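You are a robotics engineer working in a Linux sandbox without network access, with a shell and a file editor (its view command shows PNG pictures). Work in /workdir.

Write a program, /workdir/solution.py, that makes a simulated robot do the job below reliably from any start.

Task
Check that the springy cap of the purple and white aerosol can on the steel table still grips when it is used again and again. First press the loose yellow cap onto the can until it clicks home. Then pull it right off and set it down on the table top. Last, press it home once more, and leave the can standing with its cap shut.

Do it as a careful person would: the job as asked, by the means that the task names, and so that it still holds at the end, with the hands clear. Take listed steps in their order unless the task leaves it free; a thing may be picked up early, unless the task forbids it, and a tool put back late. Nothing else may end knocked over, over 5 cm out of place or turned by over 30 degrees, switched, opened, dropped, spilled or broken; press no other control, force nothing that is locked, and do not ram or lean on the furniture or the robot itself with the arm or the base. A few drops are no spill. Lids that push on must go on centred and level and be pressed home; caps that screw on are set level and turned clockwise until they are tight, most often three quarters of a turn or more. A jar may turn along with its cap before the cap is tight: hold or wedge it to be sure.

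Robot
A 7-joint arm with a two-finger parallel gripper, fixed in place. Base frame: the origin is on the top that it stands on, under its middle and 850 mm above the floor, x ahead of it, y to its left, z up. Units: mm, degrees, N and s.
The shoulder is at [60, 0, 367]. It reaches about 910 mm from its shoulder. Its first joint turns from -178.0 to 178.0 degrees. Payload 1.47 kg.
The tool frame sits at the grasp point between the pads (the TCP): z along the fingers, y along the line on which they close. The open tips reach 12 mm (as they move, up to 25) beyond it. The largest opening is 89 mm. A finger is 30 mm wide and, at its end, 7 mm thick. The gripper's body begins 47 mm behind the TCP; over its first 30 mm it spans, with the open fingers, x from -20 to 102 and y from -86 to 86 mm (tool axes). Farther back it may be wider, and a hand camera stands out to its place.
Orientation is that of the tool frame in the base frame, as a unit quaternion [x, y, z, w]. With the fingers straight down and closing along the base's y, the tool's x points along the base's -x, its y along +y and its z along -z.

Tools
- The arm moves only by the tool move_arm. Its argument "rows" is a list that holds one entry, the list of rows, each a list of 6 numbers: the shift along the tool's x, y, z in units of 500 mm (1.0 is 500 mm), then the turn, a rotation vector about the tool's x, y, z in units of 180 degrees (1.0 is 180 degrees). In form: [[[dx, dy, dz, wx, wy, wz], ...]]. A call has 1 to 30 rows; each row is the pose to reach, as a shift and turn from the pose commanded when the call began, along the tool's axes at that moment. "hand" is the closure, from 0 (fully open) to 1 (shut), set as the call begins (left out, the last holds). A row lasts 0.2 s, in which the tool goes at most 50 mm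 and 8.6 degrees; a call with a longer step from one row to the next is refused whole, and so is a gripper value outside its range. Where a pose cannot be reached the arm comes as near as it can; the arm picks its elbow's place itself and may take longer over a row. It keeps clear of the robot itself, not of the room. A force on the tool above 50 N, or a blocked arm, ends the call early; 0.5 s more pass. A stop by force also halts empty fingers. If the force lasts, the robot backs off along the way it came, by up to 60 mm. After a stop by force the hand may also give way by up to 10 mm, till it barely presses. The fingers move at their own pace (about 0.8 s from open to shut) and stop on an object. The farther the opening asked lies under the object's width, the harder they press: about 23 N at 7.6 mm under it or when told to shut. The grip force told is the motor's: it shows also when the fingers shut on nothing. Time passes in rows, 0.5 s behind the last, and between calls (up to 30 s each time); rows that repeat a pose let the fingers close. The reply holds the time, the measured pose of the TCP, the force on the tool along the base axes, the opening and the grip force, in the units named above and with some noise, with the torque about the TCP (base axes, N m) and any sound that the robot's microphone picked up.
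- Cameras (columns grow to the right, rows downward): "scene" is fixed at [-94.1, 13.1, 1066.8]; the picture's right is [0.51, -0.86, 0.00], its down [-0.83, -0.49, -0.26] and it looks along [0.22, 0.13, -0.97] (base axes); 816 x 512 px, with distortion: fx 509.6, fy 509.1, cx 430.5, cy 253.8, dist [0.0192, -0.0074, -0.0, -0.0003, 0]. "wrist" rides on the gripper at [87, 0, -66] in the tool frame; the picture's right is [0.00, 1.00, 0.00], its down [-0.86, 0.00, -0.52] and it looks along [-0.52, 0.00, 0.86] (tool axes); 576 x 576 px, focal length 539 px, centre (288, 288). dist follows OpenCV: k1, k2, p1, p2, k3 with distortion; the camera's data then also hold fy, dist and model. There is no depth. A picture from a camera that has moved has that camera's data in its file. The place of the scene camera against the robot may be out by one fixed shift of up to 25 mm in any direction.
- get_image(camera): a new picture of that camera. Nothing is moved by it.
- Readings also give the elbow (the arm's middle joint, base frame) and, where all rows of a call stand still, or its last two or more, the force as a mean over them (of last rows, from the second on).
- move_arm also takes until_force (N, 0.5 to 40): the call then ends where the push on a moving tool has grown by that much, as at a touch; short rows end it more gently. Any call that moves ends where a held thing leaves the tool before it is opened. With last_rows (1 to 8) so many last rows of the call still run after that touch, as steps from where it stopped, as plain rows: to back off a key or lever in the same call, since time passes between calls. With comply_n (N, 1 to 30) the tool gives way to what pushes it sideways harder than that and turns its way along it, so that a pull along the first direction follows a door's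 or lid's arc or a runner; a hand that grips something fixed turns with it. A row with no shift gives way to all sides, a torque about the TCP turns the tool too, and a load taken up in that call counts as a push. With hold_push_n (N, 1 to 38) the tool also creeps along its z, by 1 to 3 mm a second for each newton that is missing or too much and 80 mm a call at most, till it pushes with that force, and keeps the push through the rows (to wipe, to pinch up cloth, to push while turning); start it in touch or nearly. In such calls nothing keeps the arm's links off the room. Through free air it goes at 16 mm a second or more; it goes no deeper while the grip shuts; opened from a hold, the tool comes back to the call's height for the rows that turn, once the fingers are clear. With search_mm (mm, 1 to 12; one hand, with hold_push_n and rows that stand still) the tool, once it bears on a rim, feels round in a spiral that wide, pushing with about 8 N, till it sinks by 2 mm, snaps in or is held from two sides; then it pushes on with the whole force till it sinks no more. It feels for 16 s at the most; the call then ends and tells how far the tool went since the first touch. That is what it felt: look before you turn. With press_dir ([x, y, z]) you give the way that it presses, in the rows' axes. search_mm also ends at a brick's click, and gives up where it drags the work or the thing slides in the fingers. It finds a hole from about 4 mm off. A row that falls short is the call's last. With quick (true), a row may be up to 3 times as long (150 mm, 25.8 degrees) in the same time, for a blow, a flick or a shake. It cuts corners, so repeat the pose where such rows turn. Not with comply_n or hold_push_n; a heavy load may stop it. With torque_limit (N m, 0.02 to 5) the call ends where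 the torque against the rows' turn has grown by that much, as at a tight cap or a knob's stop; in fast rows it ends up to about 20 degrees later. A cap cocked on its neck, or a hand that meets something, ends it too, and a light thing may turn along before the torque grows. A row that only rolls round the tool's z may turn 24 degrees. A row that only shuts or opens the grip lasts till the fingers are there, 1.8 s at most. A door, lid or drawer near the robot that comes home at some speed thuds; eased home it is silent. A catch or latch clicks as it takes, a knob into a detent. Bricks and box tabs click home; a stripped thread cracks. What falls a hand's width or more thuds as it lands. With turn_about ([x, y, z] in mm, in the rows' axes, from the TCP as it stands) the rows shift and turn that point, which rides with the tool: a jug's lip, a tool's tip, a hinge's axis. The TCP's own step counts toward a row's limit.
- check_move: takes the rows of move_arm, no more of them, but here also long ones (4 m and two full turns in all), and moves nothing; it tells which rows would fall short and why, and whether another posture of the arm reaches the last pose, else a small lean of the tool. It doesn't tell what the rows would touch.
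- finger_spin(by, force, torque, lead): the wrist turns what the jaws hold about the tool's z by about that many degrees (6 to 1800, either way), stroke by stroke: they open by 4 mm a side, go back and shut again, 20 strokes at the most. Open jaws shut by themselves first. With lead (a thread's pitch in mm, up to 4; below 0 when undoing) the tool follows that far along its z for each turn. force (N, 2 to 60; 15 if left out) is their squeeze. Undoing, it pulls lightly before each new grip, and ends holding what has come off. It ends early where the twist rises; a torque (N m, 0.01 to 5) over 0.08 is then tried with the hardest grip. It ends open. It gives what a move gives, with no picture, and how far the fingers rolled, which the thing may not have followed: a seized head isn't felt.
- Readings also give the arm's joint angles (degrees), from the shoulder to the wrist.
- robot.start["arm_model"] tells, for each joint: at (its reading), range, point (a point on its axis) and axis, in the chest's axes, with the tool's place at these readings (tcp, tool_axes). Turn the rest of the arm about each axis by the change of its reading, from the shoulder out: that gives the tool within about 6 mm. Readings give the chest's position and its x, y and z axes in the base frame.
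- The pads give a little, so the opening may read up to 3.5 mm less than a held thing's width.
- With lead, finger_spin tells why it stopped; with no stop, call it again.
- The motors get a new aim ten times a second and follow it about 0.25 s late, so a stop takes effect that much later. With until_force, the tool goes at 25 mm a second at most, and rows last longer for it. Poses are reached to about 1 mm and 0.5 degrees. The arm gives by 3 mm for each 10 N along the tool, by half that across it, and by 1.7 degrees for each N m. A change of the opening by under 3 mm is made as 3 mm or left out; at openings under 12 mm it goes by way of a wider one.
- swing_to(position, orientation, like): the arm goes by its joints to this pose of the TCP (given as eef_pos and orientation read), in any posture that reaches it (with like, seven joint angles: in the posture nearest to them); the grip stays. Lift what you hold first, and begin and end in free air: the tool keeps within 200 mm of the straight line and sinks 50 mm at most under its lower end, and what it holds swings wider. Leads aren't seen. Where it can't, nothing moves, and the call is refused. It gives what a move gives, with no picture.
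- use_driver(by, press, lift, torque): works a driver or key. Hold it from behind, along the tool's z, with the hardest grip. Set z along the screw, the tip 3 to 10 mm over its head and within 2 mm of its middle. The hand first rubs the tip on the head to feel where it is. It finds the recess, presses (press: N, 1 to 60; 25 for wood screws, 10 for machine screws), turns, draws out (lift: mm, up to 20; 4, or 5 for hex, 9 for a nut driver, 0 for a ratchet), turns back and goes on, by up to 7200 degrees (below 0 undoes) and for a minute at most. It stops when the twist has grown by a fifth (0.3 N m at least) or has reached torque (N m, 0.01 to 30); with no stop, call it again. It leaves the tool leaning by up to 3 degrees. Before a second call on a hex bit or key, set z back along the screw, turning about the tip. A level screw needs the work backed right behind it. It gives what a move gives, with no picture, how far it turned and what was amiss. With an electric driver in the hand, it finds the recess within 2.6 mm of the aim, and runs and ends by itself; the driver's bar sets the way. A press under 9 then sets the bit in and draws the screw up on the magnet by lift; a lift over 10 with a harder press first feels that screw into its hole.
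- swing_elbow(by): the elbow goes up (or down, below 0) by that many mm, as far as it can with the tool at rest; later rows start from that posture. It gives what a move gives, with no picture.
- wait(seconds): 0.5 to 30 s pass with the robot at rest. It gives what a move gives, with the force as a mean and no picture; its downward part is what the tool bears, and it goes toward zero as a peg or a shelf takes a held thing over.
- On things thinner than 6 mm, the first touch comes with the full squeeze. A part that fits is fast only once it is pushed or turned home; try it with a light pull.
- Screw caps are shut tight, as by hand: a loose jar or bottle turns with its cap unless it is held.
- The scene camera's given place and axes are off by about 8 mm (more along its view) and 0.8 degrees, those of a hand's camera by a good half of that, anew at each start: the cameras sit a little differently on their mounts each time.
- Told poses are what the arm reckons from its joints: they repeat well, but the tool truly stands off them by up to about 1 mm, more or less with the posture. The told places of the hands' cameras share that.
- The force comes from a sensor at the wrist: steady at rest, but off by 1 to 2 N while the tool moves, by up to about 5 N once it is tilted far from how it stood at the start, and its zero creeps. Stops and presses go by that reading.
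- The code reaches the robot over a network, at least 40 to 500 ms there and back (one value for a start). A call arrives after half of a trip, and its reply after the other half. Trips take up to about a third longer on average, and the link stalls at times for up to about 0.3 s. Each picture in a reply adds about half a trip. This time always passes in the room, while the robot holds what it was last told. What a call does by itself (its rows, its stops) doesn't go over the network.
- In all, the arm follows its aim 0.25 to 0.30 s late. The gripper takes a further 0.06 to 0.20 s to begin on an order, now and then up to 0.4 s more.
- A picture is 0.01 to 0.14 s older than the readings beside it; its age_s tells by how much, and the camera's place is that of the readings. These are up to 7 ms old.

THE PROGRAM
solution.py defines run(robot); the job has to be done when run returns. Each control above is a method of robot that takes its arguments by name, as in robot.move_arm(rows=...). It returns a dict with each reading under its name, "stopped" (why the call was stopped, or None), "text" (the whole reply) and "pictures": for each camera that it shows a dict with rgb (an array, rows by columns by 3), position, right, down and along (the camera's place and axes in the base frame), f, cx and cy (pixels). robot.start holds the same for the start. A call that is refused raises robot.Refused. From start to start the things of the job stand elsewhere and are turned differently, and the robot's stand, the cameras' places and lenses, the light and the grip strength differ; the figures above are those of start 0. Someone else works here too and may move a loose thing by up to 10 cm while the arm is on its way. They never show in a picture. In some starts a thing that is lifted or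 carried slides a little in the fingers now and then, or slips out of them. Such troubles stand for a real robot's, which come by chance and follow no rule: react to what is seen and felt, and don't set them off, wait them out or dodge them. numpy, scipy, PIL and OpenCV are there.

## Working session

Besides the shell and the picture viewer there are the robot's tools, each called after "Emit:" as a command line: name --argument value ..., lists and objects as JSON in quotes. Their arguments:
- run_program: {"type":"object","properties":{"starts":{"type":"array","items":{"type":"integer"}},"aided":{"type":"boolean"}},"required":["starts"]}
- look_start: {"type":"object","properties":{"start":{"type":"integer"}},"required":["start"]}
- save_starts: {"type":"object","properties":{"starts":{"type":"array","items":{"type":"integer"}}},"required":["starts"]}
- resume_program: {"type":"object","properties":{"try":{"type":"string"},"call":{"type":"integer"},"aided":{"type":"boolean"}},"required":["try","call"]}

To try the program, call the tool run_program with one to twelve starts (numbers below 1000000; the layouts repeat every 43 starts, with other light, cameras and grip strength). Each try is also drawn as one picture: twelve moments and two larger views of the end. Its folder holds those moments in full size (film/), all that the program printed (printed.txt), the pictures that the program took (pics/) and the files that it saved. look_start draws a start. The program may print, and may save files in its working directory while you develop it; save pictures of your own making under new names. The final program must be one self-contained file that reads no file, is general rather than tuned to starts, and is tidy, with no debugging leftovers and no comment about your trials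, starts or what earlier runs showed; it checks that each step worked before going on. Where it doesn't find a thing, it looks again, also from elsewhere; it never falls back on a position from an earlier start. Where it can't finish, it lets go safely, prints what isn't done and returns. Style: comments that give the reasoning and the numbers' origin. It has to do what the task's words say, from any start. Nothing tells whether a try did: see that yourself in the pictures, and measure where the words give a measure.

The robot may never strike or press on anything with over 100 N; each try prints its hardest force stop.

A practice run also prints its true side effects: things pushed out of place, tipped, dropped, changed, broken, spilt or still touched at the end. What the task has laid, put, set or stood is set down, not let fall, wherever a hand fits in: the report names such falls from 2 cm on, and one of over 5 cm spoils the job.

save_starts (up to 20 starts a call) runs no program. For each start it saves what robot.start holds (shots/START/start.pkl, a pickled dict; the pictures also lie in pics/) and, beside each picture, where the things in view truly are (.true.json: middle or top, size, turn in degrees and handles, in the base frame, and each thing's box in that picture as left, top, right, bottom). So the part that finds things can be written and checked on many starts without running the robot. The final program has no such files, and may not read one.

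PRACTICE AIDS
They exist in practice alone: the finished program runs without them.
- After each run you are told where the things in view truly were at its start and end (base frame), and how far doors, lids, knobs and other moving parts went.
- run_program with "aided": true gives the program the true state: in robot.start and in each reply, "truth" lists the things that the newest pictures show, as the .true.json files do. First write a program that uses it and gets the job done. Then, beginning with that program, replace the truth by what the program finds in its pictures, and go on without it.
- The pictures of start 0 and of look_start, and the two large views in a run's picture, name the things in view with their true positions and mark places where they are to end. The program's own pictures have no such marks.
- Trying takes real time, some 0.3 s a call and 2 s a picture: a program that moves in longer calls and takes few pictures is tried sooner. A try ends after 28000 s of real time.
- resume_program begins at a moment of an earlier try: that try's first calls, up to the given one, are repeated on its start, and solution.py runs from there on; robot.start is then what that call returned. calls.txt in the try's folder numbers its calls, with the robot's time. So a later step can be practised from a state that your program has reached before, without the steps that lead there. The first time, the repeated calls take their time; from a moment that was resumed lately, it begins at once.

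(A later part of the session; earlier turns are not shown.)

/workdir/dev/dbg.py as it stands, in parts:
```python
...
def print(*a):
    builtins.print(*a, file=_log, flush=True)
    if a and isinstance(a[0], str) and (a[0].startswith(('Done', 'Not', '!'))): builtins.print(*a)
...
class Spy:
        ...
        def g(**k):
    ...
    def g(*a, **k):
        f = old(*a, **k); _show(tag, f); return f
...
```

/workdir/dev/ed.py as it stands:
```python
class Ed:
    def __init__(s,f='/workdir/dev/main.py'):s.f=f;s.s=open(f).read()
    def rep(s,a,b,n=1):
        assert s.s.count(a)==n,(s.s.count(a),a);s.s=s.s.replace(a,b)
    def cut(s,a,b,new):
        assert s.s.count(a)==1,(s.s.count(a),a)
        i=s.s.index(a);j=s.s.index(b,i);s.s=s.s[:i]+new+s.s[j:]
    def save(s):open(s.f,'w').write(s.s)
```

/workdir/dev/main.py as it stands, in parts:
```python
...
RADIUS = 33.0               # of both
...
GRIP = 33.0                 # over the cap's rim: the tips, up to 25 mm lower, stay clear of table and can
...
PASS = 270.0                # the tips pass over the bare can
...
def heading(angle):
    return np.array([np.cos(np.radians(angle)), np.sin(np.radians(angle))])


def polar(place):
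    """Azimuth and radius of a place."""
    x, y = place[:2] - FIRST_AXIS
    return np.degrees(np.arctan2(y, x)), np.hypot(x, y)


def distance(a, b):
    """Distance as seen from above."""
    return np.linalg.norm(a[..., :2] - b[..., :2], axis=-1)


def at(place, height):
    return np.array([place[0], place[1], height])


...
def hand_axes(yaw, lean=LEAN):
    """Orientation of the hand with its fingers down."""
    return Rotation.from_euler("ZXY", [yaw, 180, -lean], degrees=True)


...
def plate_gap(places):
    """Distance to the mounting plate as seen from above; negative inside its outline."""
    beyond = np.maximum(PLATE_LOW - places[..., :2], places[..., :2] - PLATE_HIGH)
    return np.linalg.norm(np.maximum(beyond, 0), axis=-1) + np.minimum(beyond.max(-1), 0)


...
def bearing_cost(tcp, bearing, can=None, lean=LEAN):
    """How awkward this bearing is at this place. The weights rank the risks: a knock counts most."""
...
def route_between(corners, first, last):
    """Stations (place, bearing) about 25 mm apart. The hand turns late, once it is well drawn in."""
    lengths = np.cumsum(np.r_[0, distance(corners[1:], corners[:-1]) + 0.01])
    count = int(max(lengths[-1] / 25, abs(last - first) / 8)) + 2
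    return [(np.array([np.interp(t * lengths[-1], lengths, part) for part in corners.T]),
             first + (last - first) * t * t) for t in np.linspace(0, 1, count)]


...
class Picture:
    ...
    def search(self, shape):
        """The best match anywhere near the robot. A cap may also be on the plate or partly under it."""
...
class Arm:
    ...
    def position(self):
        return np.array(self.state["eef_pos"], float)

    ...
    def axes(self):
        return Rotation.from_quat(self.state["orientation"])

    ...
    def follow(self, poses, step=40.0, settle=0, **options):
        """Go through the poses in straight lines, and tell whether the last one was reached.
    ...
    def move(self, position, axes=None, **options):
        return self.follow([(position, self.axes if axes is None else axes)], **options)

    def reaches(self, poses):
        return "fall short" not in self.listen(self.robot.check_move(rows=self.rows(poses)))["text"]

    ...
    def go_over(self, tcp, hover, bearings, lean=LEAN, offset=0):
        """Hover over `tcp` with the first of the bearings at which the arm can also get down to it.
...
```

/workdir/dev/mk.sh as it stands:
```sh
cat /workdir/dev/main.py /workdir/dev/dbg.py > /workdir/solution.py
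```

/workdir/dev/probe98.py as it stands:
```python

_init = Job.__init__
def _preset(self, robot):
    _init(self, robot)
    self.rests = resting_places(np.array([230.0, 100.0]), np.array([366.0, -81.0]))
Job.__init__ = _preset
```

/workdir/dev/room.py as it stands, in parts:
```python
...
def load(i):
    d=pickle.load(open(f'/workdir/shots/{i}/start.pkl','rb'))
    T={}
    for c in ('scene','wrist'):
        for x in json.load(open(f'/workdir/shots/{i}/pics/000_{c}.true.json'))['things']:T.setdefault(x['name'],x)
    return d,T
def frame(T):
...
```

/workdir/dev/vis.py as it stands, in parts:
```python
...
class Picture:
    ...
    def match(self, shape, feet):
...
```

```bash
cd /workdir; python3 dev/brief.py 098; grep -v "^     can\|CHECK" runs/098_start98/log.txt | cut -c1-220 | head -150
```

```text
098_start98 t 562 pics 41 1:F 5:F 8:F 26:STOP@press_cap/pick_cap/set_down_cap 27:TIP 43:TIP 56:thud@lower_cap[242, 152, 228] 56:LOST@press_cap/pick_cap/set_down_cap/lower_cap 58:TIP 61:F 65:F 68:F 71:F 74:F 77:F 80:F 83:F 86:F 89:F 92:F 95:F 98:F Not done: press the cap home; pull the cap off; set the cap down; press the cap home again; leave the can shut in its place (the cap cannot be found).
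1 survey/find PIC scene []
2 t344 survey/find/draw_in [241.8  96.1 320.3] F [-0.3 -0.1  1.1] w 88.8 g 0.1   
3 t345 survey/find/swing_to [179.7 178.6 319.9] F [ 0.2 -1.1  0.5] w 88.8 g 0.0 [ 68 -54   1 159 -12  77 -75]  
4 survey/find/note PIC wrist []
     cap [194.1 -81.8  34.8] [12.6 55.9] sup [0.1 1.  0.5 0.8]
5 survey/find PIC scene []
6 t349 survey/find/swing_to [100.4 211.3 320.1] F [ 0.  -0.7  0.7] w 88.8 g 0.0 [ 90 -54   1 159 -11  77 -75]  
7 survey/find/note PIC wrist []
8 survey/find PIC scene []
9 t353 survey/find/swing_to [240.7 117.2 320.3] F [ 0.4 -0.8  1.1] w 88.8 g 0.1 [ 45 -54   0 159 -12  77 -74]  
10 survey/find/note PIC wrist []
     seated None
     cap [194.  -84.1  32. ] [13.3 55.7] sup [1.  1.  0.4 0.8]
11 t357 press_cap/pick_cap/grasp_cap/go_over/swing_to [246.2 -73.1 320. ] F [0.6 0.1 0.8] w 88.8 g 0.1 [ -8 -53  -2 158 -11  82 -50]  
13 t359 press_cap/pick_cap/grasp_cap/go_over [233.7 -23.1 270. ] F [ 0.2 -0.3  1.7] w 88.8 g 0.1 [ -3 -55   5 167  -4  77 -43]  
14 t365 press_cap/pick_cap/grasp_cap [233.4 -23.9 140.3] F [0.6 0.2 1.2] w 88.8 g 0.2   
15 press_cap/pick_cap/grasp_cap/note PIC wrist []
     cap [191.1 -84.1  31.5] [12.4 55.9] sup [1. 1. 0. 1.]
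16 t370 press_cap/pick_cap/grasp_cap/take_cap [216.3 -41.4  94.8] F [0.5 0.8 2.4] w 88.8 g 0.1   
17 t374 press_cap/pick_cap/grasp_cap/take_cap [196.  -60.8  38.5] F [0.4 0.8 2.2] w 88.8 g 0.0   
18 t377 press_cap/pick_cap/grasp_cap/take_cap/grip [196.1 -60.2  39.9] F [-0.1  1.4  6.5] w 63.2 g 9.1   
19 t378 press_cap/pick_cap/grasp_cap/take_cap [195.7 -61.3  82.3] F [0.6 0.7 2.3] w 62.9 g 8.7   
20 t381 press_cap/pick_cap/set_down_cap/lower_cap/go_over/draw_in [196.2 -61.2 320.1] F [0.5 0.8 1.8] w 62.9 g 8.6 [ -7 -50  12 158 -13  95 -43]  
21 t384 press_cap/pick_cap/set_down_cap/lower_cap/go_over/swing_to [220.5 134.5 320.3] F [0.2 0.2 0.6] w 62.9 g 7.6 [ 27 -53   0 159  12  79  65]  
23 t386 press_cap/pick_cap/set_down_cap/lower_cap/go_over [241.5 151.4 269.5] F [-0.1  0.5  0.8] w 62.9 g 7.9 [ 28 -43   2 162  14  66  64]  
24 t395 press_cap/pick_cap/set_down_cap/lower_cap [243.2 152.5  88.3] F [ 0.1 -1.1  0.5] w 61.6 g 5.6   
25 t399 press_cap/pick_cap/set_down_cap/lower_cap [242.1 152.4  25.7] F [ 0.2 -1.4  1.2] w 61.6 g 5.3  stopped in row 14: the force on the tool changed by as much as w 
26 t401 press_cap/pick_cap/set_down_cap [240.9 153.   25.8] F [-0.3 -1.2  1.1] w 61.6 g 5.1  stopped in row 3: the force on the tool changed by as much as wa 
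27 t403 press_cap/pick_cap/set_down_cap/grip [241.8 153.3  25.8] F [-0.3 -1.2  1. ] w 88.8 g 0.0   
28 t406 press_cap/pick_cap/set_down_cap [241.1 152.9 139.6] F [-0.1  0.3  1. ] w 88.8 g 0.1   
29 press_cap/pick_cap/set_down_cap/note PIC wrist []
     cap [245.2 155.   56.7] [0.1 0.2] sup [0.1 1.  0.8 0.7]
31 t410 press_cap/pick_cap/grasp_cap/go_over [245.  155.3 269.8] F [-0.3  0.   0.6] w 88.8 g 0.0 [ 74 -58 -42 162 -25  68 108]  
32 t416 press_cap/pick_cap/grasp_cap [244.5 155.7 140.1] F [0.2 0.  1. ] w 88.8 g 0.0   
33 press_cap/pick_cap/grasp_cap/note PIC wrist []
     cap [245.7 155.3  57. ] [0.2 0.2] sup [0.1 0.9 1.  0.8]
34 t421 press_cap/pick_cap/grasp_cap/take_cap [246.  155.6  95.1] F [-0.3  0.4  0.6] w 88.8 g 0.1   
35 t424 press_cap/pick_cap/grasp_cap/take_cap [245.8 155.9  51.2] F [0.1 0.1 1. ] w 88.8 g 0.0   
36 t426 press_cap/pick_cap/grasp_cap/take_cap/grip [246.  156.   51.7] F [-0.1 -0.1  2.9] w 61.6 g 6.3   
37 t428 press_cap/pick_cap/grasp_cap/take_cap [245.  155.2  95.6] F [-0.2  0.5  0.3] w 61.3 g 5.5   
39 t431 press_cap/pick_cap/set_down_cap/lower_cap/go_over [241.7 151.5 269.7] F [-0.1 -0.1  1. ] w 61.3 g 5.1 [ 76 -58 -44 161 -26  70  99]  
40 t440 press_cap/pick_cap/set_down_cap/lower_cap [243.1 152.3  87.8] F [ 0.3 -1.1  0.6] w 61.3 g 4.9   
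41 t442 press_cap/pick_cap/set_down_cap/lower_cap [242.4 151.3  54. ] F [ 0.1 -1.6  0.7] w 60.8 g 5.1  stopped in row 9: the force on the tool changed by as much as wa 
42 t445 press_cap/pick_cap/set_down_cap [225.2 166.   42.4] F [-1.9 -2.1  3.3] w 60.8 g 5.0   
43 t447 press_cap/pick_cap/set_down_cap/grip [225.3 166.1  42.3] F [-0.2 -1.4  0.9] w 88.8 g 0.1   
44 t450 press_cap/pick_cap/set_down_cap [225.5 165.5 139.6] F [-0.3  0.   0.9] w 88.8 g 0.0   
45 press_cap/pick_cap/set_down_cap/note PIC wrist []
     cap [210.4 192.4  30.5] [ 43.2 -37.6] sup [0.  1.  1.  0.9]
47 t454 press_cap/pick_cap/grasp_cap/go_over [233.3 173.4 269.2] F [-0.6  0.2  0.8] w 88.8 g 0.1 [ 75 -52 -38 161 -19  66  98]  
48 t460 press_cap/pick_cap/grasp_cap [233.  173.9 141. ] F [0.  0.5 0.8] w 88.8 g 0.0   
49 press_cap/pick_cap/grasp_cap/note PIC wrist []
     cap [210.7 192.2  30.7] [ 43.2 -37.6] sup [0.  1.  1.  0.9]
50 t465 press_cap/pick_cap/grasp_cap/take_cap [228.  176.4  94.8] F [0.4 0.2 1.1] w 88.8 g 0.0   
51 t468 press_cap/pick_cap/grasp_cap/take_cap [228.9 176.9  39.3] F [-0.4  0.1  0.7] w 88.8 g 0.0   
52 t470 press_cap/pick_cap/grasp_cap/take_cap/grip [228.9 176.8  39.5] F [-0.6  0.3  1.3] w 60.5 g 4.3   
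53 t472 press_cap/pick_cap/grasp_cap/take_cap [229.4 175.8  83.3] F [-0.1  0.3  0.5] w 60.5 g 4.3   
55 t475 press_cap/pick_cap/set_down_cap/lower_cap/go_over [242.4 152.2 270.3] F [0.1 0.6 1.1] w 60.5 g 4.2 [ 75 -57 -43 161 -24  69  97]  
56 t478 press_cap/pick_cap/set_down_cap/lower_cap [242.4 152.2 227.7] F [ 0.8 -0.2  1. ] w 58.9 g 0.1  stopped in row 2: the held thing left the tool; the commanded po ['heard: thud']
57 t480 press_cap/pick_cap/set_down_cap/lower_cap/grip [242.7 152.2 228.1] F [0.5 0.1 1.2] w 54.8 g 0.1   
58 t482 press_cap/pick_cap/set_down_cap/grip [242.7 152.2 228.1] F [0.5 0.1 1.2] w 88.8 g 0.0   
59 t484 press_cap/pick_cap/set_down_cap [242.8 152.6 272.8] F [0.1 0.5 1. ] w 88.8 g 0.1   
60 press_cap/pick_cap/set_down_cap/note PIC wrist []
61 press_cap/pick_cap/set_down_cap/find PIC scene []
62 t487 press_cap/pick_cap/set_down_cap/find/draw_in [220.3 133.7 320.4] F [0.1 0.5 0.8] w 88.8 g 0.0   
63 t491 press_cap/pick_cap/set_down_cap/find/swing_to [105.  210.4 320.5] F [ 0.1 -0.4  0.6] w 88.8 g 0.1 [ 89 -54   1 159 -11  77 -75]  
64 press_cap/pick_cap/set_down_cap/find/note PIC wrist []
65 press_cap/pick_cap/set_down_cap/find PIC scene []
66 t495 press_cap/pick_cap/set_down_cap/find/swing_to [157.7 191.6 319.4] F [ 0.4 -0.2  0.4] w 88.8 g 0.0 [ 75 -54   1 159 -12  77 -75]  
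67 press_cap/pick_cap/set_down_cap/find/note PIC wrist []
68 press_cap/pick_cap/set_down_cap/find PIC scene []
69 t499 press_cap/pick_cap/set_down_cap/find/swing_to [101.  211.4 319.4] F [ 0.1 -0.2  0.4] w 88.8 g 0.1 [ 90 -54   1 159 -11  77 -75]  
70 press_cap/pick_cap/set_down_cap/find/note PIC wrist []
71 press_cap/pick_cap/set_down_cap/find PIC scene []
72 t503 press_cap/pick_cap/set_down_cap/find/swing_to [180.6 178.3 319.9] F [-0.1 -0.3  0.8] w 88.8 g 0.0 [ 68 -54   0 159 -12  77 -75]  
73 press_cap/pick_cap/set_down_cap/find/note PIC wrist []
74 press_cap/pick_cap/set_down_cap/find PIC scene []
75 t509 press_cap/pick_cap/set_down_cap/find/swing_to [253.   93.9 319.8] F [-0.1  0.3  0.7] w 88.8 g 0.0 [ 12 -54   1 159  13  78  74]  
76 press_cap/pick_cap/set_down_cap/find/note PIC wrist []
77 press_cap/pick_cap/set_down_cap/find PIC scene []
78 t515 press_cap/pick_cap/set_down_cap/find/swing_to [240.2 117.3 320.2] F [ 0.1 -0.3  1.2] w 88.8 g 0.0 [ 46 -54   0 159 -12  78 -75]  
79 press_cap/pick_cap/set_down_cap/find/note PIC wrist []
     seated None
80 press_cap/pick_cap/set_down_cap/find PIC scene []
81 t521 press_cap/pick_cap/set_down_cap/find/swing_to [201.2 161.8 319.6] F [0.2 0.4 1.2] w 88.8 g 0.0 [ 34 -54   2 160  13  78  73]  
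82 press_cap/pick_cap/set_down_cap/find/note PIC wrist []
83 press_cap/pick_cap/set_down_cap/find PIC scene []
84 t527 press_cap/pick_cap/set_down_cap/find/swing_to [271.5  37.5 320. ] F [ 0.3 -0.1  1.1] w 88.8 g 0.0 [ 23 -54   0 159 -12  78 -74]  
85 press_cap/pick_cap/set_down_cap/find/note PIC wrist []
     seated None
86 press_cap/pick_cap/set_down_cap/find PIC scene []
87 t533 press_cap/pick_cap/set_down_cap/find/swing_to [126.4 204.4 319.9] F [0.  0.4 1.3] w 88.8 g 0.0 [ 57 -54   2 159  14  78  73]  
88 press_cap/pick_cap/set_down_cap/find/note PIC wrist []
89 press_cap/pick_cap/set_down_cap/find PIC scene []
90 t538 press_cap/pick_cap/set_down_cap/find/swing_to [269.5 -48.2 320.6] F [ 0.2 -0.1  1.2] w 88.8 g 0.1 [  1 -54  -1 159 -13  78 -74]  
91 press_cap/pick_cap/set_down_cap/find/note PIC wrist []
     seated None
92 press_cap/pick_cap/set_down_cap/find PIC scene []
93 t542 press_cap/pick_cap/set_down_cap/find/swing_to [ 233.8 -126.7  320.6] F [0.  0.1 1.5] w 88.8 g 0.1 [ -8 -55 -12 159 -21  81 -64]  
94 press_cap/pick_cap/set_down_cap/find/note PIC wrist []
     seated None
95 press_cap/pick_cap/set_down_cap/find PIC scene []
96 t545 press_cap/pick_cap/set_down_cap/find/swing_to [ 171.2 -184.3  319.9] F [0.6 0.5 1.5] w 88.8 g 0.0 [ -9 -61 -28 157 -33  90 -50]  
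97 press_cap/pick_cap/set_down_cap/find/note PIC wrist []
98 press_cap/pick_cap/set_down_cap/find PIC scene []
99 t548 press_cap/pick_cap/set_down_cap/find/swing_to [  90.2 -212.9  320.1] F [0.3 0.1 1.3] w 88.8 g 0.0 [ -7 -76 -39 154 -44 106 -33]  
100 press_cap/pick_cap/set_down_cap/find/note PIC wrist []
101 t552 press_cap/pick_cap/set_down_cap/find/swing_to [197.7 115.9 320.1] F [0.7 0.2 1.6] w 88.8 g 0.0 [ 40 -51   0 156   0  87   1]  
102 press_cap/pick_cap/set_down_cap/find/note PIC wrist []
     seated None
103 t555 press_cap/pick_cap/set_down_cap/find/swing_to [240.4  -0.8 320.1] F [0.5 0.5 1.5] w 88.8 g 0.0 [  0 -51   0 156   0  87   0]  
104 press_cap/pick_cap/set_down_cap/find/note PIC wrist []
     seated None
105 t559 press_cap/pick_cap/set_down_cap/find/swing_to [ 91.2 177.6 320.1] F [ 0.5 -0.1  1.8] w 88.8 g 0.1 [ 78 -51   2 156   1  87  -1]  
106 press_cap/pick_cap/set_down_cap/find/note PIC wrist []
     seated None
Not done: press the cap home; pull the cap off; set the cap down; press the cap home again; leave the can shut in its place (the cap cannot be found).
107 t562 give_up/let_go/grip [ 91.6 177.6 320.2] F [ 0.4 -0.2  1.6] w 88.8 g 0.1   
```

View /workdir/runs/098_start98/film.png

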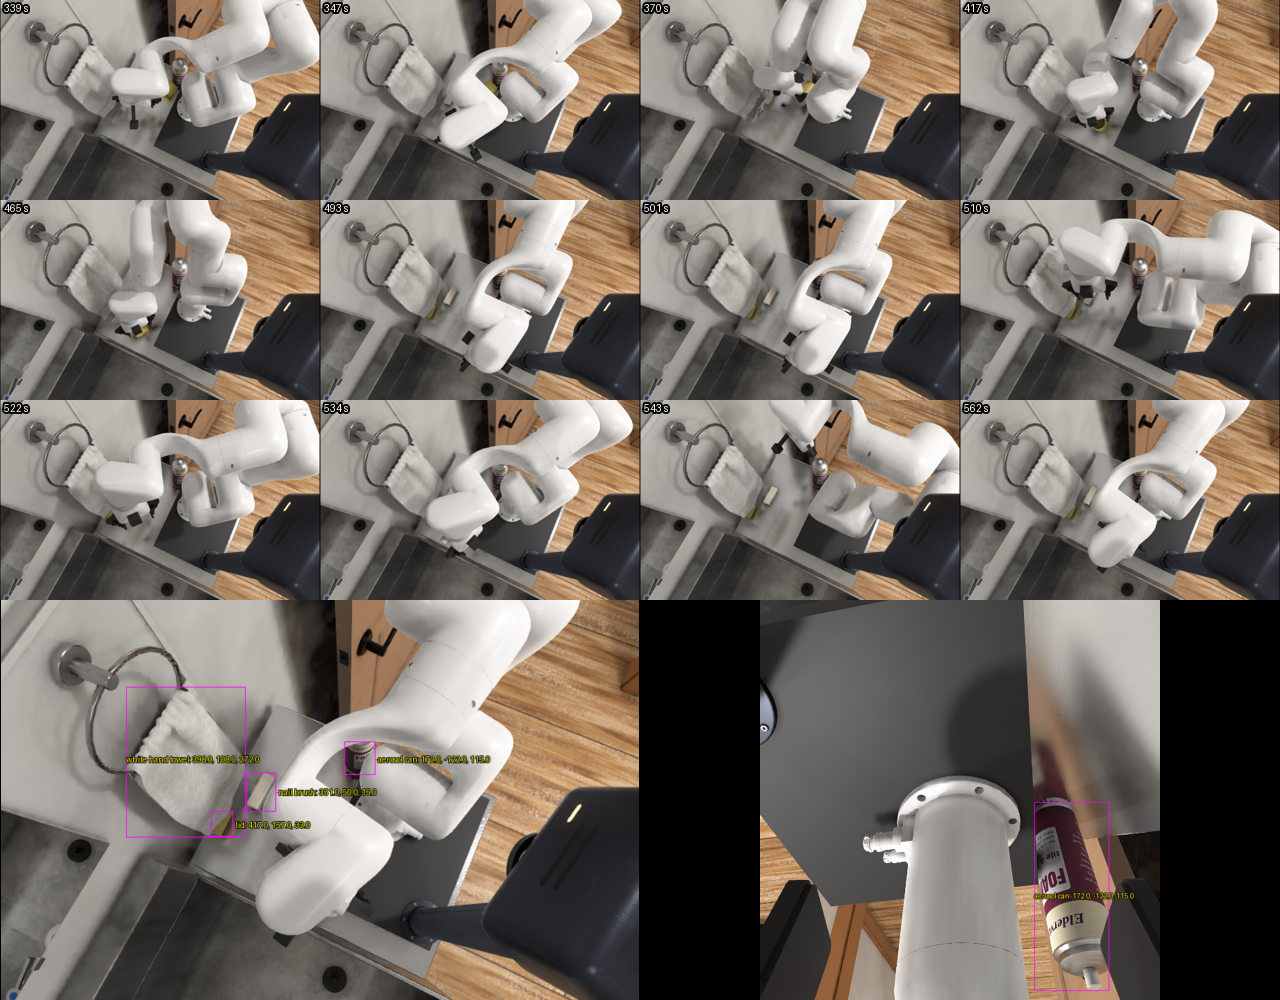

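```bash
cd /workdir/dev; cat > t27.py <<'E'
import re,glob,os
from room import *
fr={}
for i in ids:
    d,T=load(i); fr[i%43]=frame(T)
seen=set(); nrun=0; nslip=0
for run in sorted(glob.glob('/workdir/runs/0[5-9]*_start*')):
    n=int(run.split('start')[1]); f=run+'/log.txt'
    if not os.path.exists(f): continue
    L=open(f).read().split('\n'); o,R,a=fr[n%43]; g=lambda p:np.round(R.T@(np.array(p[:2])-o)).astype(int)
    nrun+=1
    for i,l in enumerate(L):
        if 'thud' in l and re.match(r'\d+ t\d+',l):
            m=re.match(r'(\d+) t(\d+) (\S*) \[(.*?)\]',l); p=[float(x) for x in m.group(4).split()]
            end=None
            for k in L[i+1:]:
                if 'thud' in k and re.match(r'\d+ t\d+',k) and int(k.split()[0])>int(m.group(1))+2: break
                t=re.search(r"\('lid', \[(.*?)\], (\d+)",k)
                if t: end=([float(x) for x in t.group(1).split(',')],t.group(2)); break
                t=re.match(r'\s+cap \[(.*?)\] \[(.*?)\]',k)
                if t: end=([float(x) for x in t.group(1).split()],'fit %d'%np.hypot(*[float(x) for x in t.group(2).split()])); break
            done=[k[:8] for k in L if k.startswith(('Done','Not'))]
            print(run.split('/')[-1],m.group(1),m.group(3).split('/',1)[-1][-50:],'from',g(p),round(p[2]),'to',end and (g(end[0]),round(end[0][2]),end[1]),done)
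print(nrun)
E
python3 t27.py
```

```text
056_start20 18 go_over/swing_to from [198   6] 320 to None ['Not done']
056_start20 19 go_over/grip from [198   5] 320 to None ['Not done']
057_start14 68 go_over/swing_to from [ 76 -33] 340 to (array([ 46, -18]), 30, '0') ['Not done']
057_start14 88 go_over/swing_to from [ 128 -105] 340 to (array([  31, -107]), 30, '180') ['Not done']
057_start18 96 go_over/swing_to from [ 71 -28] 354 to (array([  14, -123]), 42, '152') ['Not done']
064_start14 37 pick_cap/set_down_cap/lower_cap from [0 0] 192 to (array([-27, -30]), 30, '180') ['Done']
064_start14 59 pick_cap/set_down_cap/lower_cap from [-1  0] 162 to (array([-67,  -3]), 30, '180') ['Done']
068_start18 71 pick_cap/set_down_cap/lower_cap/go_over/swing_to from [ 0 -8] 320 to (array([-33,  61]), 30, '0') ['Done']
072_start13 138 set_down_cap/lower_cap from [-6  4] 250 to (array([150, -28]), 32, '90') ['Not done']
072_start13 172 set_down_cap/lower_cap/go_over from [-5  5] 270 to (array([8, 4]), 30, '180') ['Not done']
075_start40 72 set_down_cap/lower_cap from [74 45] 190 to (array([75, -8]), 33, '90') ['Not done']
076_start40 43 set_down_cap/lower_cap from [75 42] 207 to (array([ 81, -29]), 33, '90') ['Done']
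077_start4 64 set_down_cap/lower_cap from [ 5 -3] 187 to (array([-1, -3]), 30, '0') ['Done']
077_start40 17 go_over/swing_to from [111  61] 320 to (array([11, 20]), 32, '90') ['Done']
077_start7 55 set_down_cap/lower_cap from [-5  2] 189 to (array([-45,  16]), 30, '180') ['Done']
078_start12 96 go_over/swing_to from [135  20] 335 to (array([-58, 180]), 32, '90') ['Not done']
079_start27 15 go_over/swing_to from [125   2] 320 to (array([69, -4]), 30, '180') ['Done']
083_start73 72 set_down_cap/lower_cap/go_over from [-3  2] 271 to (array([-125,  164]), 30, '180') ['Done: th']
083_start73 152 pick_cap/set_down_cap/lower_cap from [-3 12] 179 to (array([-24,  19]), 33, '89') ['Done: th']
083_start73 228 pick_cap/set_down_cap/lower_cap from [-4 11] 177 to (array([128,  83]), 30, '180') ['Done: th']
083_start73 282 pick_cap/set_down_cap/lower_cap from [-3 12] 211 to (array([140, -25]), 32, '90') ['Done: th']
087_start83 19 go_over/swing_to from [73 47] 325 to (array([152, -67]), 30, '180') ['Done: th']
087_start83 39 pick_cap/set_down_cap/lower_cap from [-3 13] 150 to (array([39, 53]), 30, '180') ['Done: th']
087_start83 81 pick_cap/set_down_cap/lower_cap from [-3 11] 237 to (array([148,  42]), 33, '90') ['Done: th']
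087_start83 182 pick_cap/set_down_cap/lower_cap from [-3 12] 233 to (array([-9, 60]), 33, '89') ['Done: th']
087_start83 204 pick_cap/set_down_cap/lower_cap from [-3 13] 201 to (array([17, 64]), 30, '180') ['Done: th']
087_start83 246 pick_cap/set_down_cap/lower_cap from [-2 11] 236 to (array([-48,  48]), 30, '0') ['Done: th']
092_start40 17 swing_to from [-27  42] 320 to (array([-137,  161]), 32, '90') ['Not done']
097_start98 185 pick_cap/set_down_cap/lower_cap/go_over/swing_to from [14 18] 319 to (array([109, -36]), 32, '90') ['Done: th']
098_start98 56 pick_cap/set_down_cap/lower_cap from [-52  12] 228 to None ['Not done']
135
```

```bash
cd /workdir/dev; cp main.py main_v9c.py; python3 - <<'E'
from ed import Ed
e=Ed()
e.rep('''    @property
    def bearing(self):
        """Near half a turn''','''    @property
    def lean(self):
        return -np.degrees(np.arcsin(self.axes.apply([1, 0, 0])[2]))

    @property
    def bearing(self):
        """Near half a turn''')
e.rep('''    def lower_cap(self, rest, bearings, lean):
        """Lower the cap at this place till it is felt to touch; tell whether that was at the table's height."""
        arm, tcp = self.arm, at(rest, GRIP)
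        if not arm.go_over(tcp, PASS, bearings, lean):
            return False
''','''    def carry_low(self, tcp, bearings, lean):
        """Bring a cap that is still near the table straight over `tcp`, so that it cannot fall far.

        The way must be hardly tighter than its ends (30 stands for about 4 mm), both for the hand
        and for the cap, which wants 15 mm to the can and the plate.
        """
        arm, height = self.arm, self.arm.position[2]
        for last in bearings if height < PASS else ():
            route = route_between(np.array([arm.position[:2], tcp[:2]]), arm.bearing, last)
            tight = [bearing_cost(at(place, height), bearing, self.can, arm.lean)
                     + 8 * max(0, RADIUS + 15 - min(plate_gap(place), distance(place, self.can) - RADIUS))
                     for place, bearing in route]
            poses = [(at(place, height), hand_axes(polar(place)[0] + bearing, arm.lean)) for place, bearing in route]
            down = tcp, hand_axes(polar(tcp)[0] + last, lean)
            if max(tight) < max(tight[0], tight[-1]) + 30 and arm.reaches(poses[::-2][::-1] + [down]):
                return arm.follow(poses, until_force=10)
        return False

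    def lower_cap(self, rest, bearings, lean):
        """Lower the cap at this place till it is felt to touch; tell whether that was at the table's height."""
        arm, tcp = self.arm, at(rest, GRIP)
        if not (self.carry_low(tcp, bearings, lean) or arm.holding and arm.go_over(tcp, PASS, bearings, lean)):
            return False
''')
e.save()
E
awk 'length>120' main.py; python3 -c "
import main as m, numpy as np
for l in (12,32,-35): print(-np.degrees(np.arcsin(m.hand_axes(40,l).apply([1,0,0])[2])))"; cd ..; cat dev/main.py dev/dbg.py dev/probe98.py > solution.py; cat dev/flip.py | head -40
```

```text
12.0
32.00000000000001
-35.00000000000001
import glob,re,sys
for run in sorted(glob.glob('/workdir/runs/0[5-9]*')):
    f=glob.glob(run+'/log.txt') or glob.glob(run+'/printed.txt')
    if not f: continue
    prev=None;t0=None;out=[]
    for l in open(f[0]):
        m=re.match(r'(\d+) t(\d+) (\S*) \[(.*?)\] F',l)
        if not m: continue
        n,t,w,p=m.groups();t=int(t)
        j=re.search(r'g \S+ \[([-\d ]+)\]',l)
        if j:
            j=[int(x) for x in j.group(1).split()]
            if (j[1]>5 or abs(j[2])>70) and int(n)>4 and len(out)<2: out.append('%s %s %s'%(n,p,j))
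    if out: print(run.split('/')[-1],out)
```

Emit:
resume_program --try "094_start98" --call 159

```text
start 98: the program ran to its end; ended at 676 s after 153 calls; force stops 0; side effects: tile foam can was pushed out of place; picture: runs/099_start98/film.png
truly, at the start (base frame, mm): aerosol can middle [366.0, -81.0, 115.0], turned 130.0 degrees; white hand towel middle [398.0, 108.0, 272.0], its own corners [[397.0, 198.0, 73.0], [406.0, 13.0, 75.0], [408.0, 10.0, 107.0], [407.0, 198.0, 107.0]], 5% lying open; lever of the door to the golf den middle [296.0, -405.0, 92.0], turned to -0.0 degrees (shut 0.0, open 40.0)
truly, at the end (base frame, mm): aerosol can middle [182.0, -122.0, 115.0], turned -126.0 degrees; lid middle [182.0, -122.0, 230.0], turned -23.0 degrees; white hand towel middle [398.0, 108.0, 272.0], its own corners [[395.0, 199.0, 73.0], [404.0, 12.0, 75.0], [406.0, 11.0, 106.0], [405.0, 200.0, 108.0]], 5% lying open; lever of the door to the golf den middle [296.0, -405.0, 92.0], turned to -0.0 degrees (shut 0.0, open 40.0); nail brush middle [350.0, 50.0, 15.0], turned -90.0 degrees
truly, parts that move: lever of the door to the golf den turns from 0 (shut) to 40 (open) degrees: -0 at the start, -0 to -0 on the way, -0 at the end
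Done: the cap clicked home, came off, was set down and clicked home again.
```

```bash
cd /workdir; python3 dev/brief.py 099; grep -v "^     can\|     seated" runs/099_start98/log.txt | cut -c1-200 | sed -n 14,110p
```

```text
099_start98 t 676 pics 28 1:F 5:F 8:F 23:LOST@press_cap/pick_cap/set_down_cap/lower_cap 25:TIP 42:SHORT@press_cap/pick_cap/set_down_cap 42:STOP@press_cap/pick_cap/set_down_cap 43:TIP 44:SHORT@press_cap/pick_cap/set_down_cap 46:F 66:PRESS+ 90:pop@rub3 111:LOST@press_cap/go_over/draw_in 134:PRESS+ Done
13 t359 press_cap/pick_cap/grasp_cap/go_over [233.6 -21.1 270.1] F [-0.4 -0.2  1.3] w 88.8 g 0.1 [ -2 -56   5 167  -4  77 -43]  
14 t365 press_cap/pick_cap/grasp_cap [234.1 -21.2 140.2] F [0.1 0.  1.5] w 88.8 g 0.1   
15 press_cap/pick_cap/grasp_cap/note PIC wrist []
     cap [191.4 -84.2  31.5] [12.4 55.9] sup [1.  1.  0.1 1. ]
16 t370 press_cap/pick_cap/grasp_cap/take_cap [215.6 -41.8  94.8] F [0.2 0.6 2.1] w 88.8 g 0.0   
17 t374 press_cap/pick_cap/grasp_cap/take_cap [197.  -60.4  38.9] F [0.2 1.  1.8] w 88.8 g 0.0   
18 t376 press_cap/pick_cap/grasp_cap/take_cap/grip [197.3 -60.6  39.2] F [0.5 0.9 3.5] w 61.6 g 5.3   
19 t378 press_cap/pick_cap/grasp_cap/take_cap [195.4 -60.6  83.8] F [0.4 0.2 2.3] w 61.3 g 5.7   
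21 t388 press_cap/pick_cap/set_down_cap/lower_cap/carry_low [240.4 140.5  83.8] F [-0.3  1.2  1.4] w 61.3 g 5.3   
22 t389 press_cap/pick_cap/set_down_cap/lower_cap/carry_low [241.6 151.4  83.5] F [-0.3  1.1  1. ] w 61.3 g 5.7   
23 t393 press_cap/pick_cap/set_down_cap/lower_cap [241.7 152.7  87.2] F [ 0.3 -0.3  0.9] w 58.9 g 0.1  stopped in row 6: the held thing left the tool; the commanded po 
24 t395 press_cap/pick_cap/set_down_cap/lower_cap/grip [241.8 152.8  87.2] F [ 0.2 -0.1  0.9] w 54.8 g 0.0   
25 t397 press_cap/pick_cap/set_down_cap/grip [241.8 152.8  87.2] F [ 0.3 -0.1  0.9] w 88.8 g 0.1   
26 t399 press_cap/pick_cap/set_down_cap [241.3 153.6 140.4] F [ 0.  -0.1  0.8] w 88.8 g 0.2   
27 press_cap/pick_cap/set_down_cap/note PIC wrist []
     cap [277.5 161.5  28.7] [-32.6 -47.1] sup [0.8 0.  0.9 1. ]
28 t402 press_cap/pick_cap/grasp_cap/go_over/draw_in [219.4 134.6 319.5] F [-0.3  0.1  0.9] w 88.8 g 0.1 [ 45 -55 -14 159   0  78  78]  
29 t405 press_cap/pick_cap/grasp_cap/go_over/swing_to [210.2 102.7 320.1] F [0.5 0.6 1.4] w 88.8 g 0.0 [ 38 -51   0 156  -3  86 -15]  
31 t408 press_cap/pick_cap/grasp_cap/go_over [260.7 137.1 270.5] F [ 0.2 -0.1  1. ] w 88.8 g 0.0 [ 38 -33   0 155  -4  70 -15]  
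32 t414 press_cap/pick_cap/grasp_cap [260.7 136.9 139.9] F [0.2 0.  1.3] w 88.8 g 0.0   
33 press_cap/pick_cap/grasp_cap/note PIC wrist []
     cap [246.4 105.5  29.4] [33.1 46.7] sup [1.  1.  0.4 1. ]
34 t419 press_cap/pick_cap/grasp_cap/take_cap [260.1 125.1  94.9] F [ 0.6 -0.3  1.3] w 88.8 g 0.1   
35 t422 press_cap/pick_cap/grasp_cap/take_cap [260.4 125.3  38.6] F [0.1 0.2 1.2] w 88.8 g 0.1   
36 t424 press_cap/pick_cap/grasp_cap/take_cap/grip [260.4 125.4  39. ] F [-0.   0.4  2.6] w 60.8 g 4.2   
37 t426 press_cap/pick_cap/grasp_cap/take_cap [259.8 124.5  83.5] F [-0.3  0.1  1.1] w 60.8 g 4.0   
39 t432 press_cap/pick_cap/set_down_cap/lower_cap/carry_low [242.  152.   83.3] F [-0.4  0.5  0.9] w 60.8 g 4.2   
40 t434 press_cap/pick_cap/set_down_cap/lower_cap [242.6 153.1  88.5] F [ 0.2 -1.3  0.6] w 60.8 g 4.0   
41 t438 press_cap/pick_cap/set_down_cap/lower_cap [241.4 151.5  33.7] F [-0.2 -1.5  0.6] w 60.5 g 3.7  stopped in row 13: the force on the tool changed by as much as w 
42 t441 press_cap/pick_cap/set_down_cap [228.  163.9  25.8] F [-1.3 -1.4  2.9] w 60.5 g 3.6  stopped in row 9: the force on the tool changed by as much as wa ["out of reach, approached as far as the a
43 t443 press_cap/pick_cap/set_down_cap/grip [228. 164.  26.] F [-0.6 -1.1  1.4] w 88.8 g 0.1   
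44 t444 press_cap/pick_cap/set_down_cap [228.  163.8  29. ] F [-0.3 -0.9  0.4] w 88.8 g 0.2   ["out of reach, approached as far as the arm can: row 1 (row 1: the arm would meet the robot's body; short
45 press_cap/pick_cap/set_down_cap/note PIC wrist []
46 press_cap/pick_cap/set_down_cap/find PIC scene []
47 t449 press_cap/pick_cap/set_down_cap/find/draw_in [227.7 162.8 320.4] F [ 0.1 -1.1  0.7] w 88.8 g 0.1   
48 t454 press_cap/pick_cap/set_down_cap/find/swing_to [105.  210.1 320.3] F [ 0.  -0.4  0.8] w 88.8 g 0.1 [ 90 -54   1 159 -11  77 -75]  
49 press_cap/pick_cap/set_down_cap/find/note PIC wrist []
     cap [233.5 158.7  -4.2] [0.1 0.2] sup [0.1 1.  1.  0.8]
50 t459 press_cap/pick_cap/grasp_cap/go_over/swing_to [209.9 137.7 319.7] F [0.1 0.8 1. ] w 88.8 g 0.1 [ 29 -52   1 158  11  81  55]  
52 t462 press_cap/pick_cap/grasp_cap/go_over [233.2 158.6 271.1] F [-0.2  0.3  0.9] w 88.8 g 0.1 [ 30 -41   3 161  14  68  53]  
53 t468 press_cap/pick_cap/grasp_cap [233.8 159.  139.3] F [-0.3  0.3  1.3] w 88.8 g 0.0   
54 press_cap/pick_cap/grasp_cap/note PIC wrist []
     cap [224.4 161.8  -3. ] [-0.2 -0.3] sup [0.1 1.  0.9 1. ]
55 t472 press_cap/pick_cap/grasp_cap/take_cap [224.4 161.7  94.8] F [-0.4  0.2  1.3] w 88.8 g 0.0   
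56 t476 press_cap/pick_cap/grasp_cap/take_cap [224.4 161.5  33.3] F [-0.   0.7  0.8] w 88.8 g 0.0   
57 t478 press_cap/pick_cap/grasp_cap/take_cap/grip [224.5 161.5  33.6] F [0.2 0.8 2.2] w 61.6 g 5.9   
58 t480 press_cap/pick_cap/grasp_cap/take_cap [223.4 160.9  77.8] F [-0.1  0.9  1. ] w 61.3 g 6.4   
59 t482 press_cap/go_over/draw_in [207.1 143.2 319.2] F [-0.1  0.4  0.7] w 61.3 g 5.3 [ 32 -52   0 158  11  80  58]  
60 t484 press_cap/go_over/swing_to [ 181.7 -132.6  319.8] F [-0.3  0.4  0.9] w 61.3 g 5.4 [ -8 -60 -30 155 -20  92  27]  
62 t486 press_cap/go_over [ 185.2 -135.8  305.6] F [-0.3  0.6  0.8] w 61.3 g 5.8 [ -8 -58 -31 156 -21  90  27]  
63 press_cap/line_up PIC wrist []
     held [ 183.8 -136.8  269.9] [-0.1 -0.1] sup [1.  0.9 0.  0.9]
64 t490 press_cap/line_up [ 170.8 -120.   252.5] F [0.1 0.6 0.8] w 65.6 g 17.6   
65 press_cap/line_up PIC wrist []
     held [ 169.1 -120.7  217.5] [-0.   0.1] sup [1.  0.9 0.  0.9]
66 t496 press_cap [ 171.1 -120.8  231.3] F [-0.2  0.3 -3. ] w 65.6 g 27.0  stopped in row 17: the force on the tool changed by as much as w ['heard: snap']
67 t498 press_cap/release/grip [ 171.  -120.9  232.3] F [0.  0.4 0.4] w 88.8 g 0.0   
68 t500 press_cap/release [ 170.7 -120.2  296.5] F [-0.1  0.5  0.9] w 88.8 g 0.0   
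69 pull_cap/over_shut_can PIC wrist []
70 t502 pull_cap/grip_can [ 168.5 -121.7  294.7] F [-0.3  0.   1.4] w 88.8 g 0.0   
71 t506 pull_cap/grip_can [ 168.7 -121.5  232.5] F [0.3 0.3 0.8] w 88.8 g 0.0   
72 t509 pull_cap/grip_can/grip [ 168.8 -121.5  232.7] F [0.6 0.6 1.3] w 65.6 g 27.6   
74 t513 pull_cap/lift_can [ 180.2 -121.7  242.7] F [-0.2  0.4 -4.2] w 65.6 g 28.0   
75 t514 pull_cap/carry_can [ 180.2 -121.7  242.7] F [-0.1  0.4 -4.2] w 65.6 g 28.0   
76 t515 pull_cap/carry_can [ 179.2 -120.4  243. ] F [-0.2  0.8 -4. ] w 65.6 g 27.6   
77 t516 pull_cap/carry_can [ 178.8 -120.1  243.1] F [-0.1  0.3 -4.3] w 65.6 g 28.0   
78 t518 pull_cap/carry_can [ 178.5 -119.8  242.3] F [ 0.   0.3 -4.1] w 65.6 g 27.1   
79 t519 pull_cap/carry_can [ 178.4 -117.5  242.5] F [ 0.3  0.4 -4.3] w 65.6 g 27.8   
80 t520 pull_cap/carry_can [ 177.  -118.2  242.7] F [-0.3 -0.1 -4.4] w 65.6 g 28.1   
81 t522 pull_cap/carry_can [ 176.6 -117.3  242.1] F [-0.2  0.3 -4.6] w 65.6 g 27.6   
82 t524 pull_cap/pull_along_plate/stand_can [ 177.1 -116.5  233.3] F [ 0.2  0.2 -4.9] w 65.6 g 27.5  stopped in row 7: the force on the tool changed by as much as wa 
83 t526 pull_cap/pull_along_plate [ 177.4 -117.2  236.5] F [-0.2  0.1 -4.3] w 65.6 g 28.2   
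84 t529 pull_cap/pull_along_plate [ 172.1 -116.2  250.5] F [-0.2 -0.2 -4.5] w 65.6 g 27.9   
85 t531 pull_cap/pull_along_plate [ 177.9 -116.1  237.5] F [-0.5  0.3 -4.3] w 65.6 g 27.9   
86 t534 pull_cap/pull_along_plate [ 169.8 -117.   251. ] F [-0.2  0.1 -4.3] w 65.6 g 27.9   
87 t536 pull_cap/pull_along_plate [ 175.4 -116.4  237. ] F [-0.4  0.1 -4.5] w 65.6 g 28.4   
88 t539 pull_cap/pull_along_plate [ 167.5 -116.1  249.9] F [-0.1 -0.1 -4.5] w 65.6 g 27.7   
89 t541 pull_cap/pull_along_plate [ 172.9 -116.6  237.7] F [ 0.1  0.  -4.5] w 65.6 g 27.6   
90 t544 pull_cap/pull_along_plate [ 163.9 -117.   250.4] F [0.1 0.4 0.3] w 65.6 g 27.8   ['heard: pop']
91 t546 pull_cap [ 164.6 -117.1  304.6] F [-0.3  0.2  0.4] w 65.6 g 17.6   
92 pull_cap/note PIC wrist []
93 t548 put_cap_on_table/set_down_cap/lower_cap/go_over/draw_in [ 164.3 -116.9  319.6] F [-0.2 -0.3 -0.1] w 65.6 g 17.5 [-18 -70 -28 160 -16  93  65]  
94 t551 put_cap_on_table/set_down_cap/lower_cap/go_over/swing_to [215.   91.6 320.2] F [0.3 0.1 1.5] w 65.6 g 17.8 [ 31 -51   0 156   0  87   1]  
96 t553 put_cap_on_table/set_down_cap/lower_cap/go_over [229.9  99.4 270.2] F [0.2 0.1 1.6] w 65.6 g 17.2 [ 31 -44  -1 161   0  75   0]  
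97 put_cap_on_table/set_down_cap/lower_cap PIC wrist []
     held [230.4  97.4 235.7] [ 0.5 -0.7] sup [1.  0.9 0.  0.9]
98 t563 put_cap_on_table/set_down_cap/lower_cap [230.3 101.4  68.5] F [0.4 0.  1.6] w 65.6 g 17.2   
99 t566 put_cap_on_table/set_down_cap/lower_cap [229.6 102.2  32. ] F [0.3 0.5 1.6] w 65.6 g 17.7  stopped in row 10: the force on the tool changed by as much as w 
100 t568 put_cap_on_table/set_down_cap/grip [229.7 102.3  32.1] F [0.3 0.4 1.7] w 88.8 g 0.0   
101 t570 put_cap_on_table/set_down_cap [228.9 102.4 139.7] F [0.4 0.5 1.7] w 88.8 g 0.0   
102 put_cap_on_table/set_down_cap/note PIC wrist []
     cap [230.3 100.5  -2.8] [ 0.  -0.2] sup [0.2 1.  1.  0.4]
104 t574 press_cap/pick_cap/grasp_cap/go_over [231.6 100.5 270.6] F [0.5 0.1 1.5] w 88.8 g 0.0 [ 30 -43   1 161   0  75  -1]  
105 t580 press_cap/pick_cap/grasp_cap [231.6 101.1 139.9] F [0.6 0.5 2. ] w 88.8 g 0.0   
106 press_cap/pick_cap/grasp_cap/note PIC wrist []
     cap [230.4 100.6  -2.7] [ 0.  -0.2] sup [0.2 1.  1.  0.4]
107 t585 press_cap/pick_cap/grasp_cap/take_cap [230.5 100.8  94.7] F [0.4 0.6 1.8] w 88.8 g 0.1   
```

```bash
cd /workdir/dev; python3 - <<'E'
from ed import Ed
e=Ed()
e.rep('''            arm.move(arm.position - at(22 * heading(arm.yaw), 12), step=3, until_force=8)
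''','''            sink = np.clip(arm.position[2] - GRIP, 0, 12)
            arm.move(arm.position - at(22 * heading(arm.yaw), sink), step=3, until_force=8)
''')
e.save()
E
sh mk.sh
```

```text
(no output)
```

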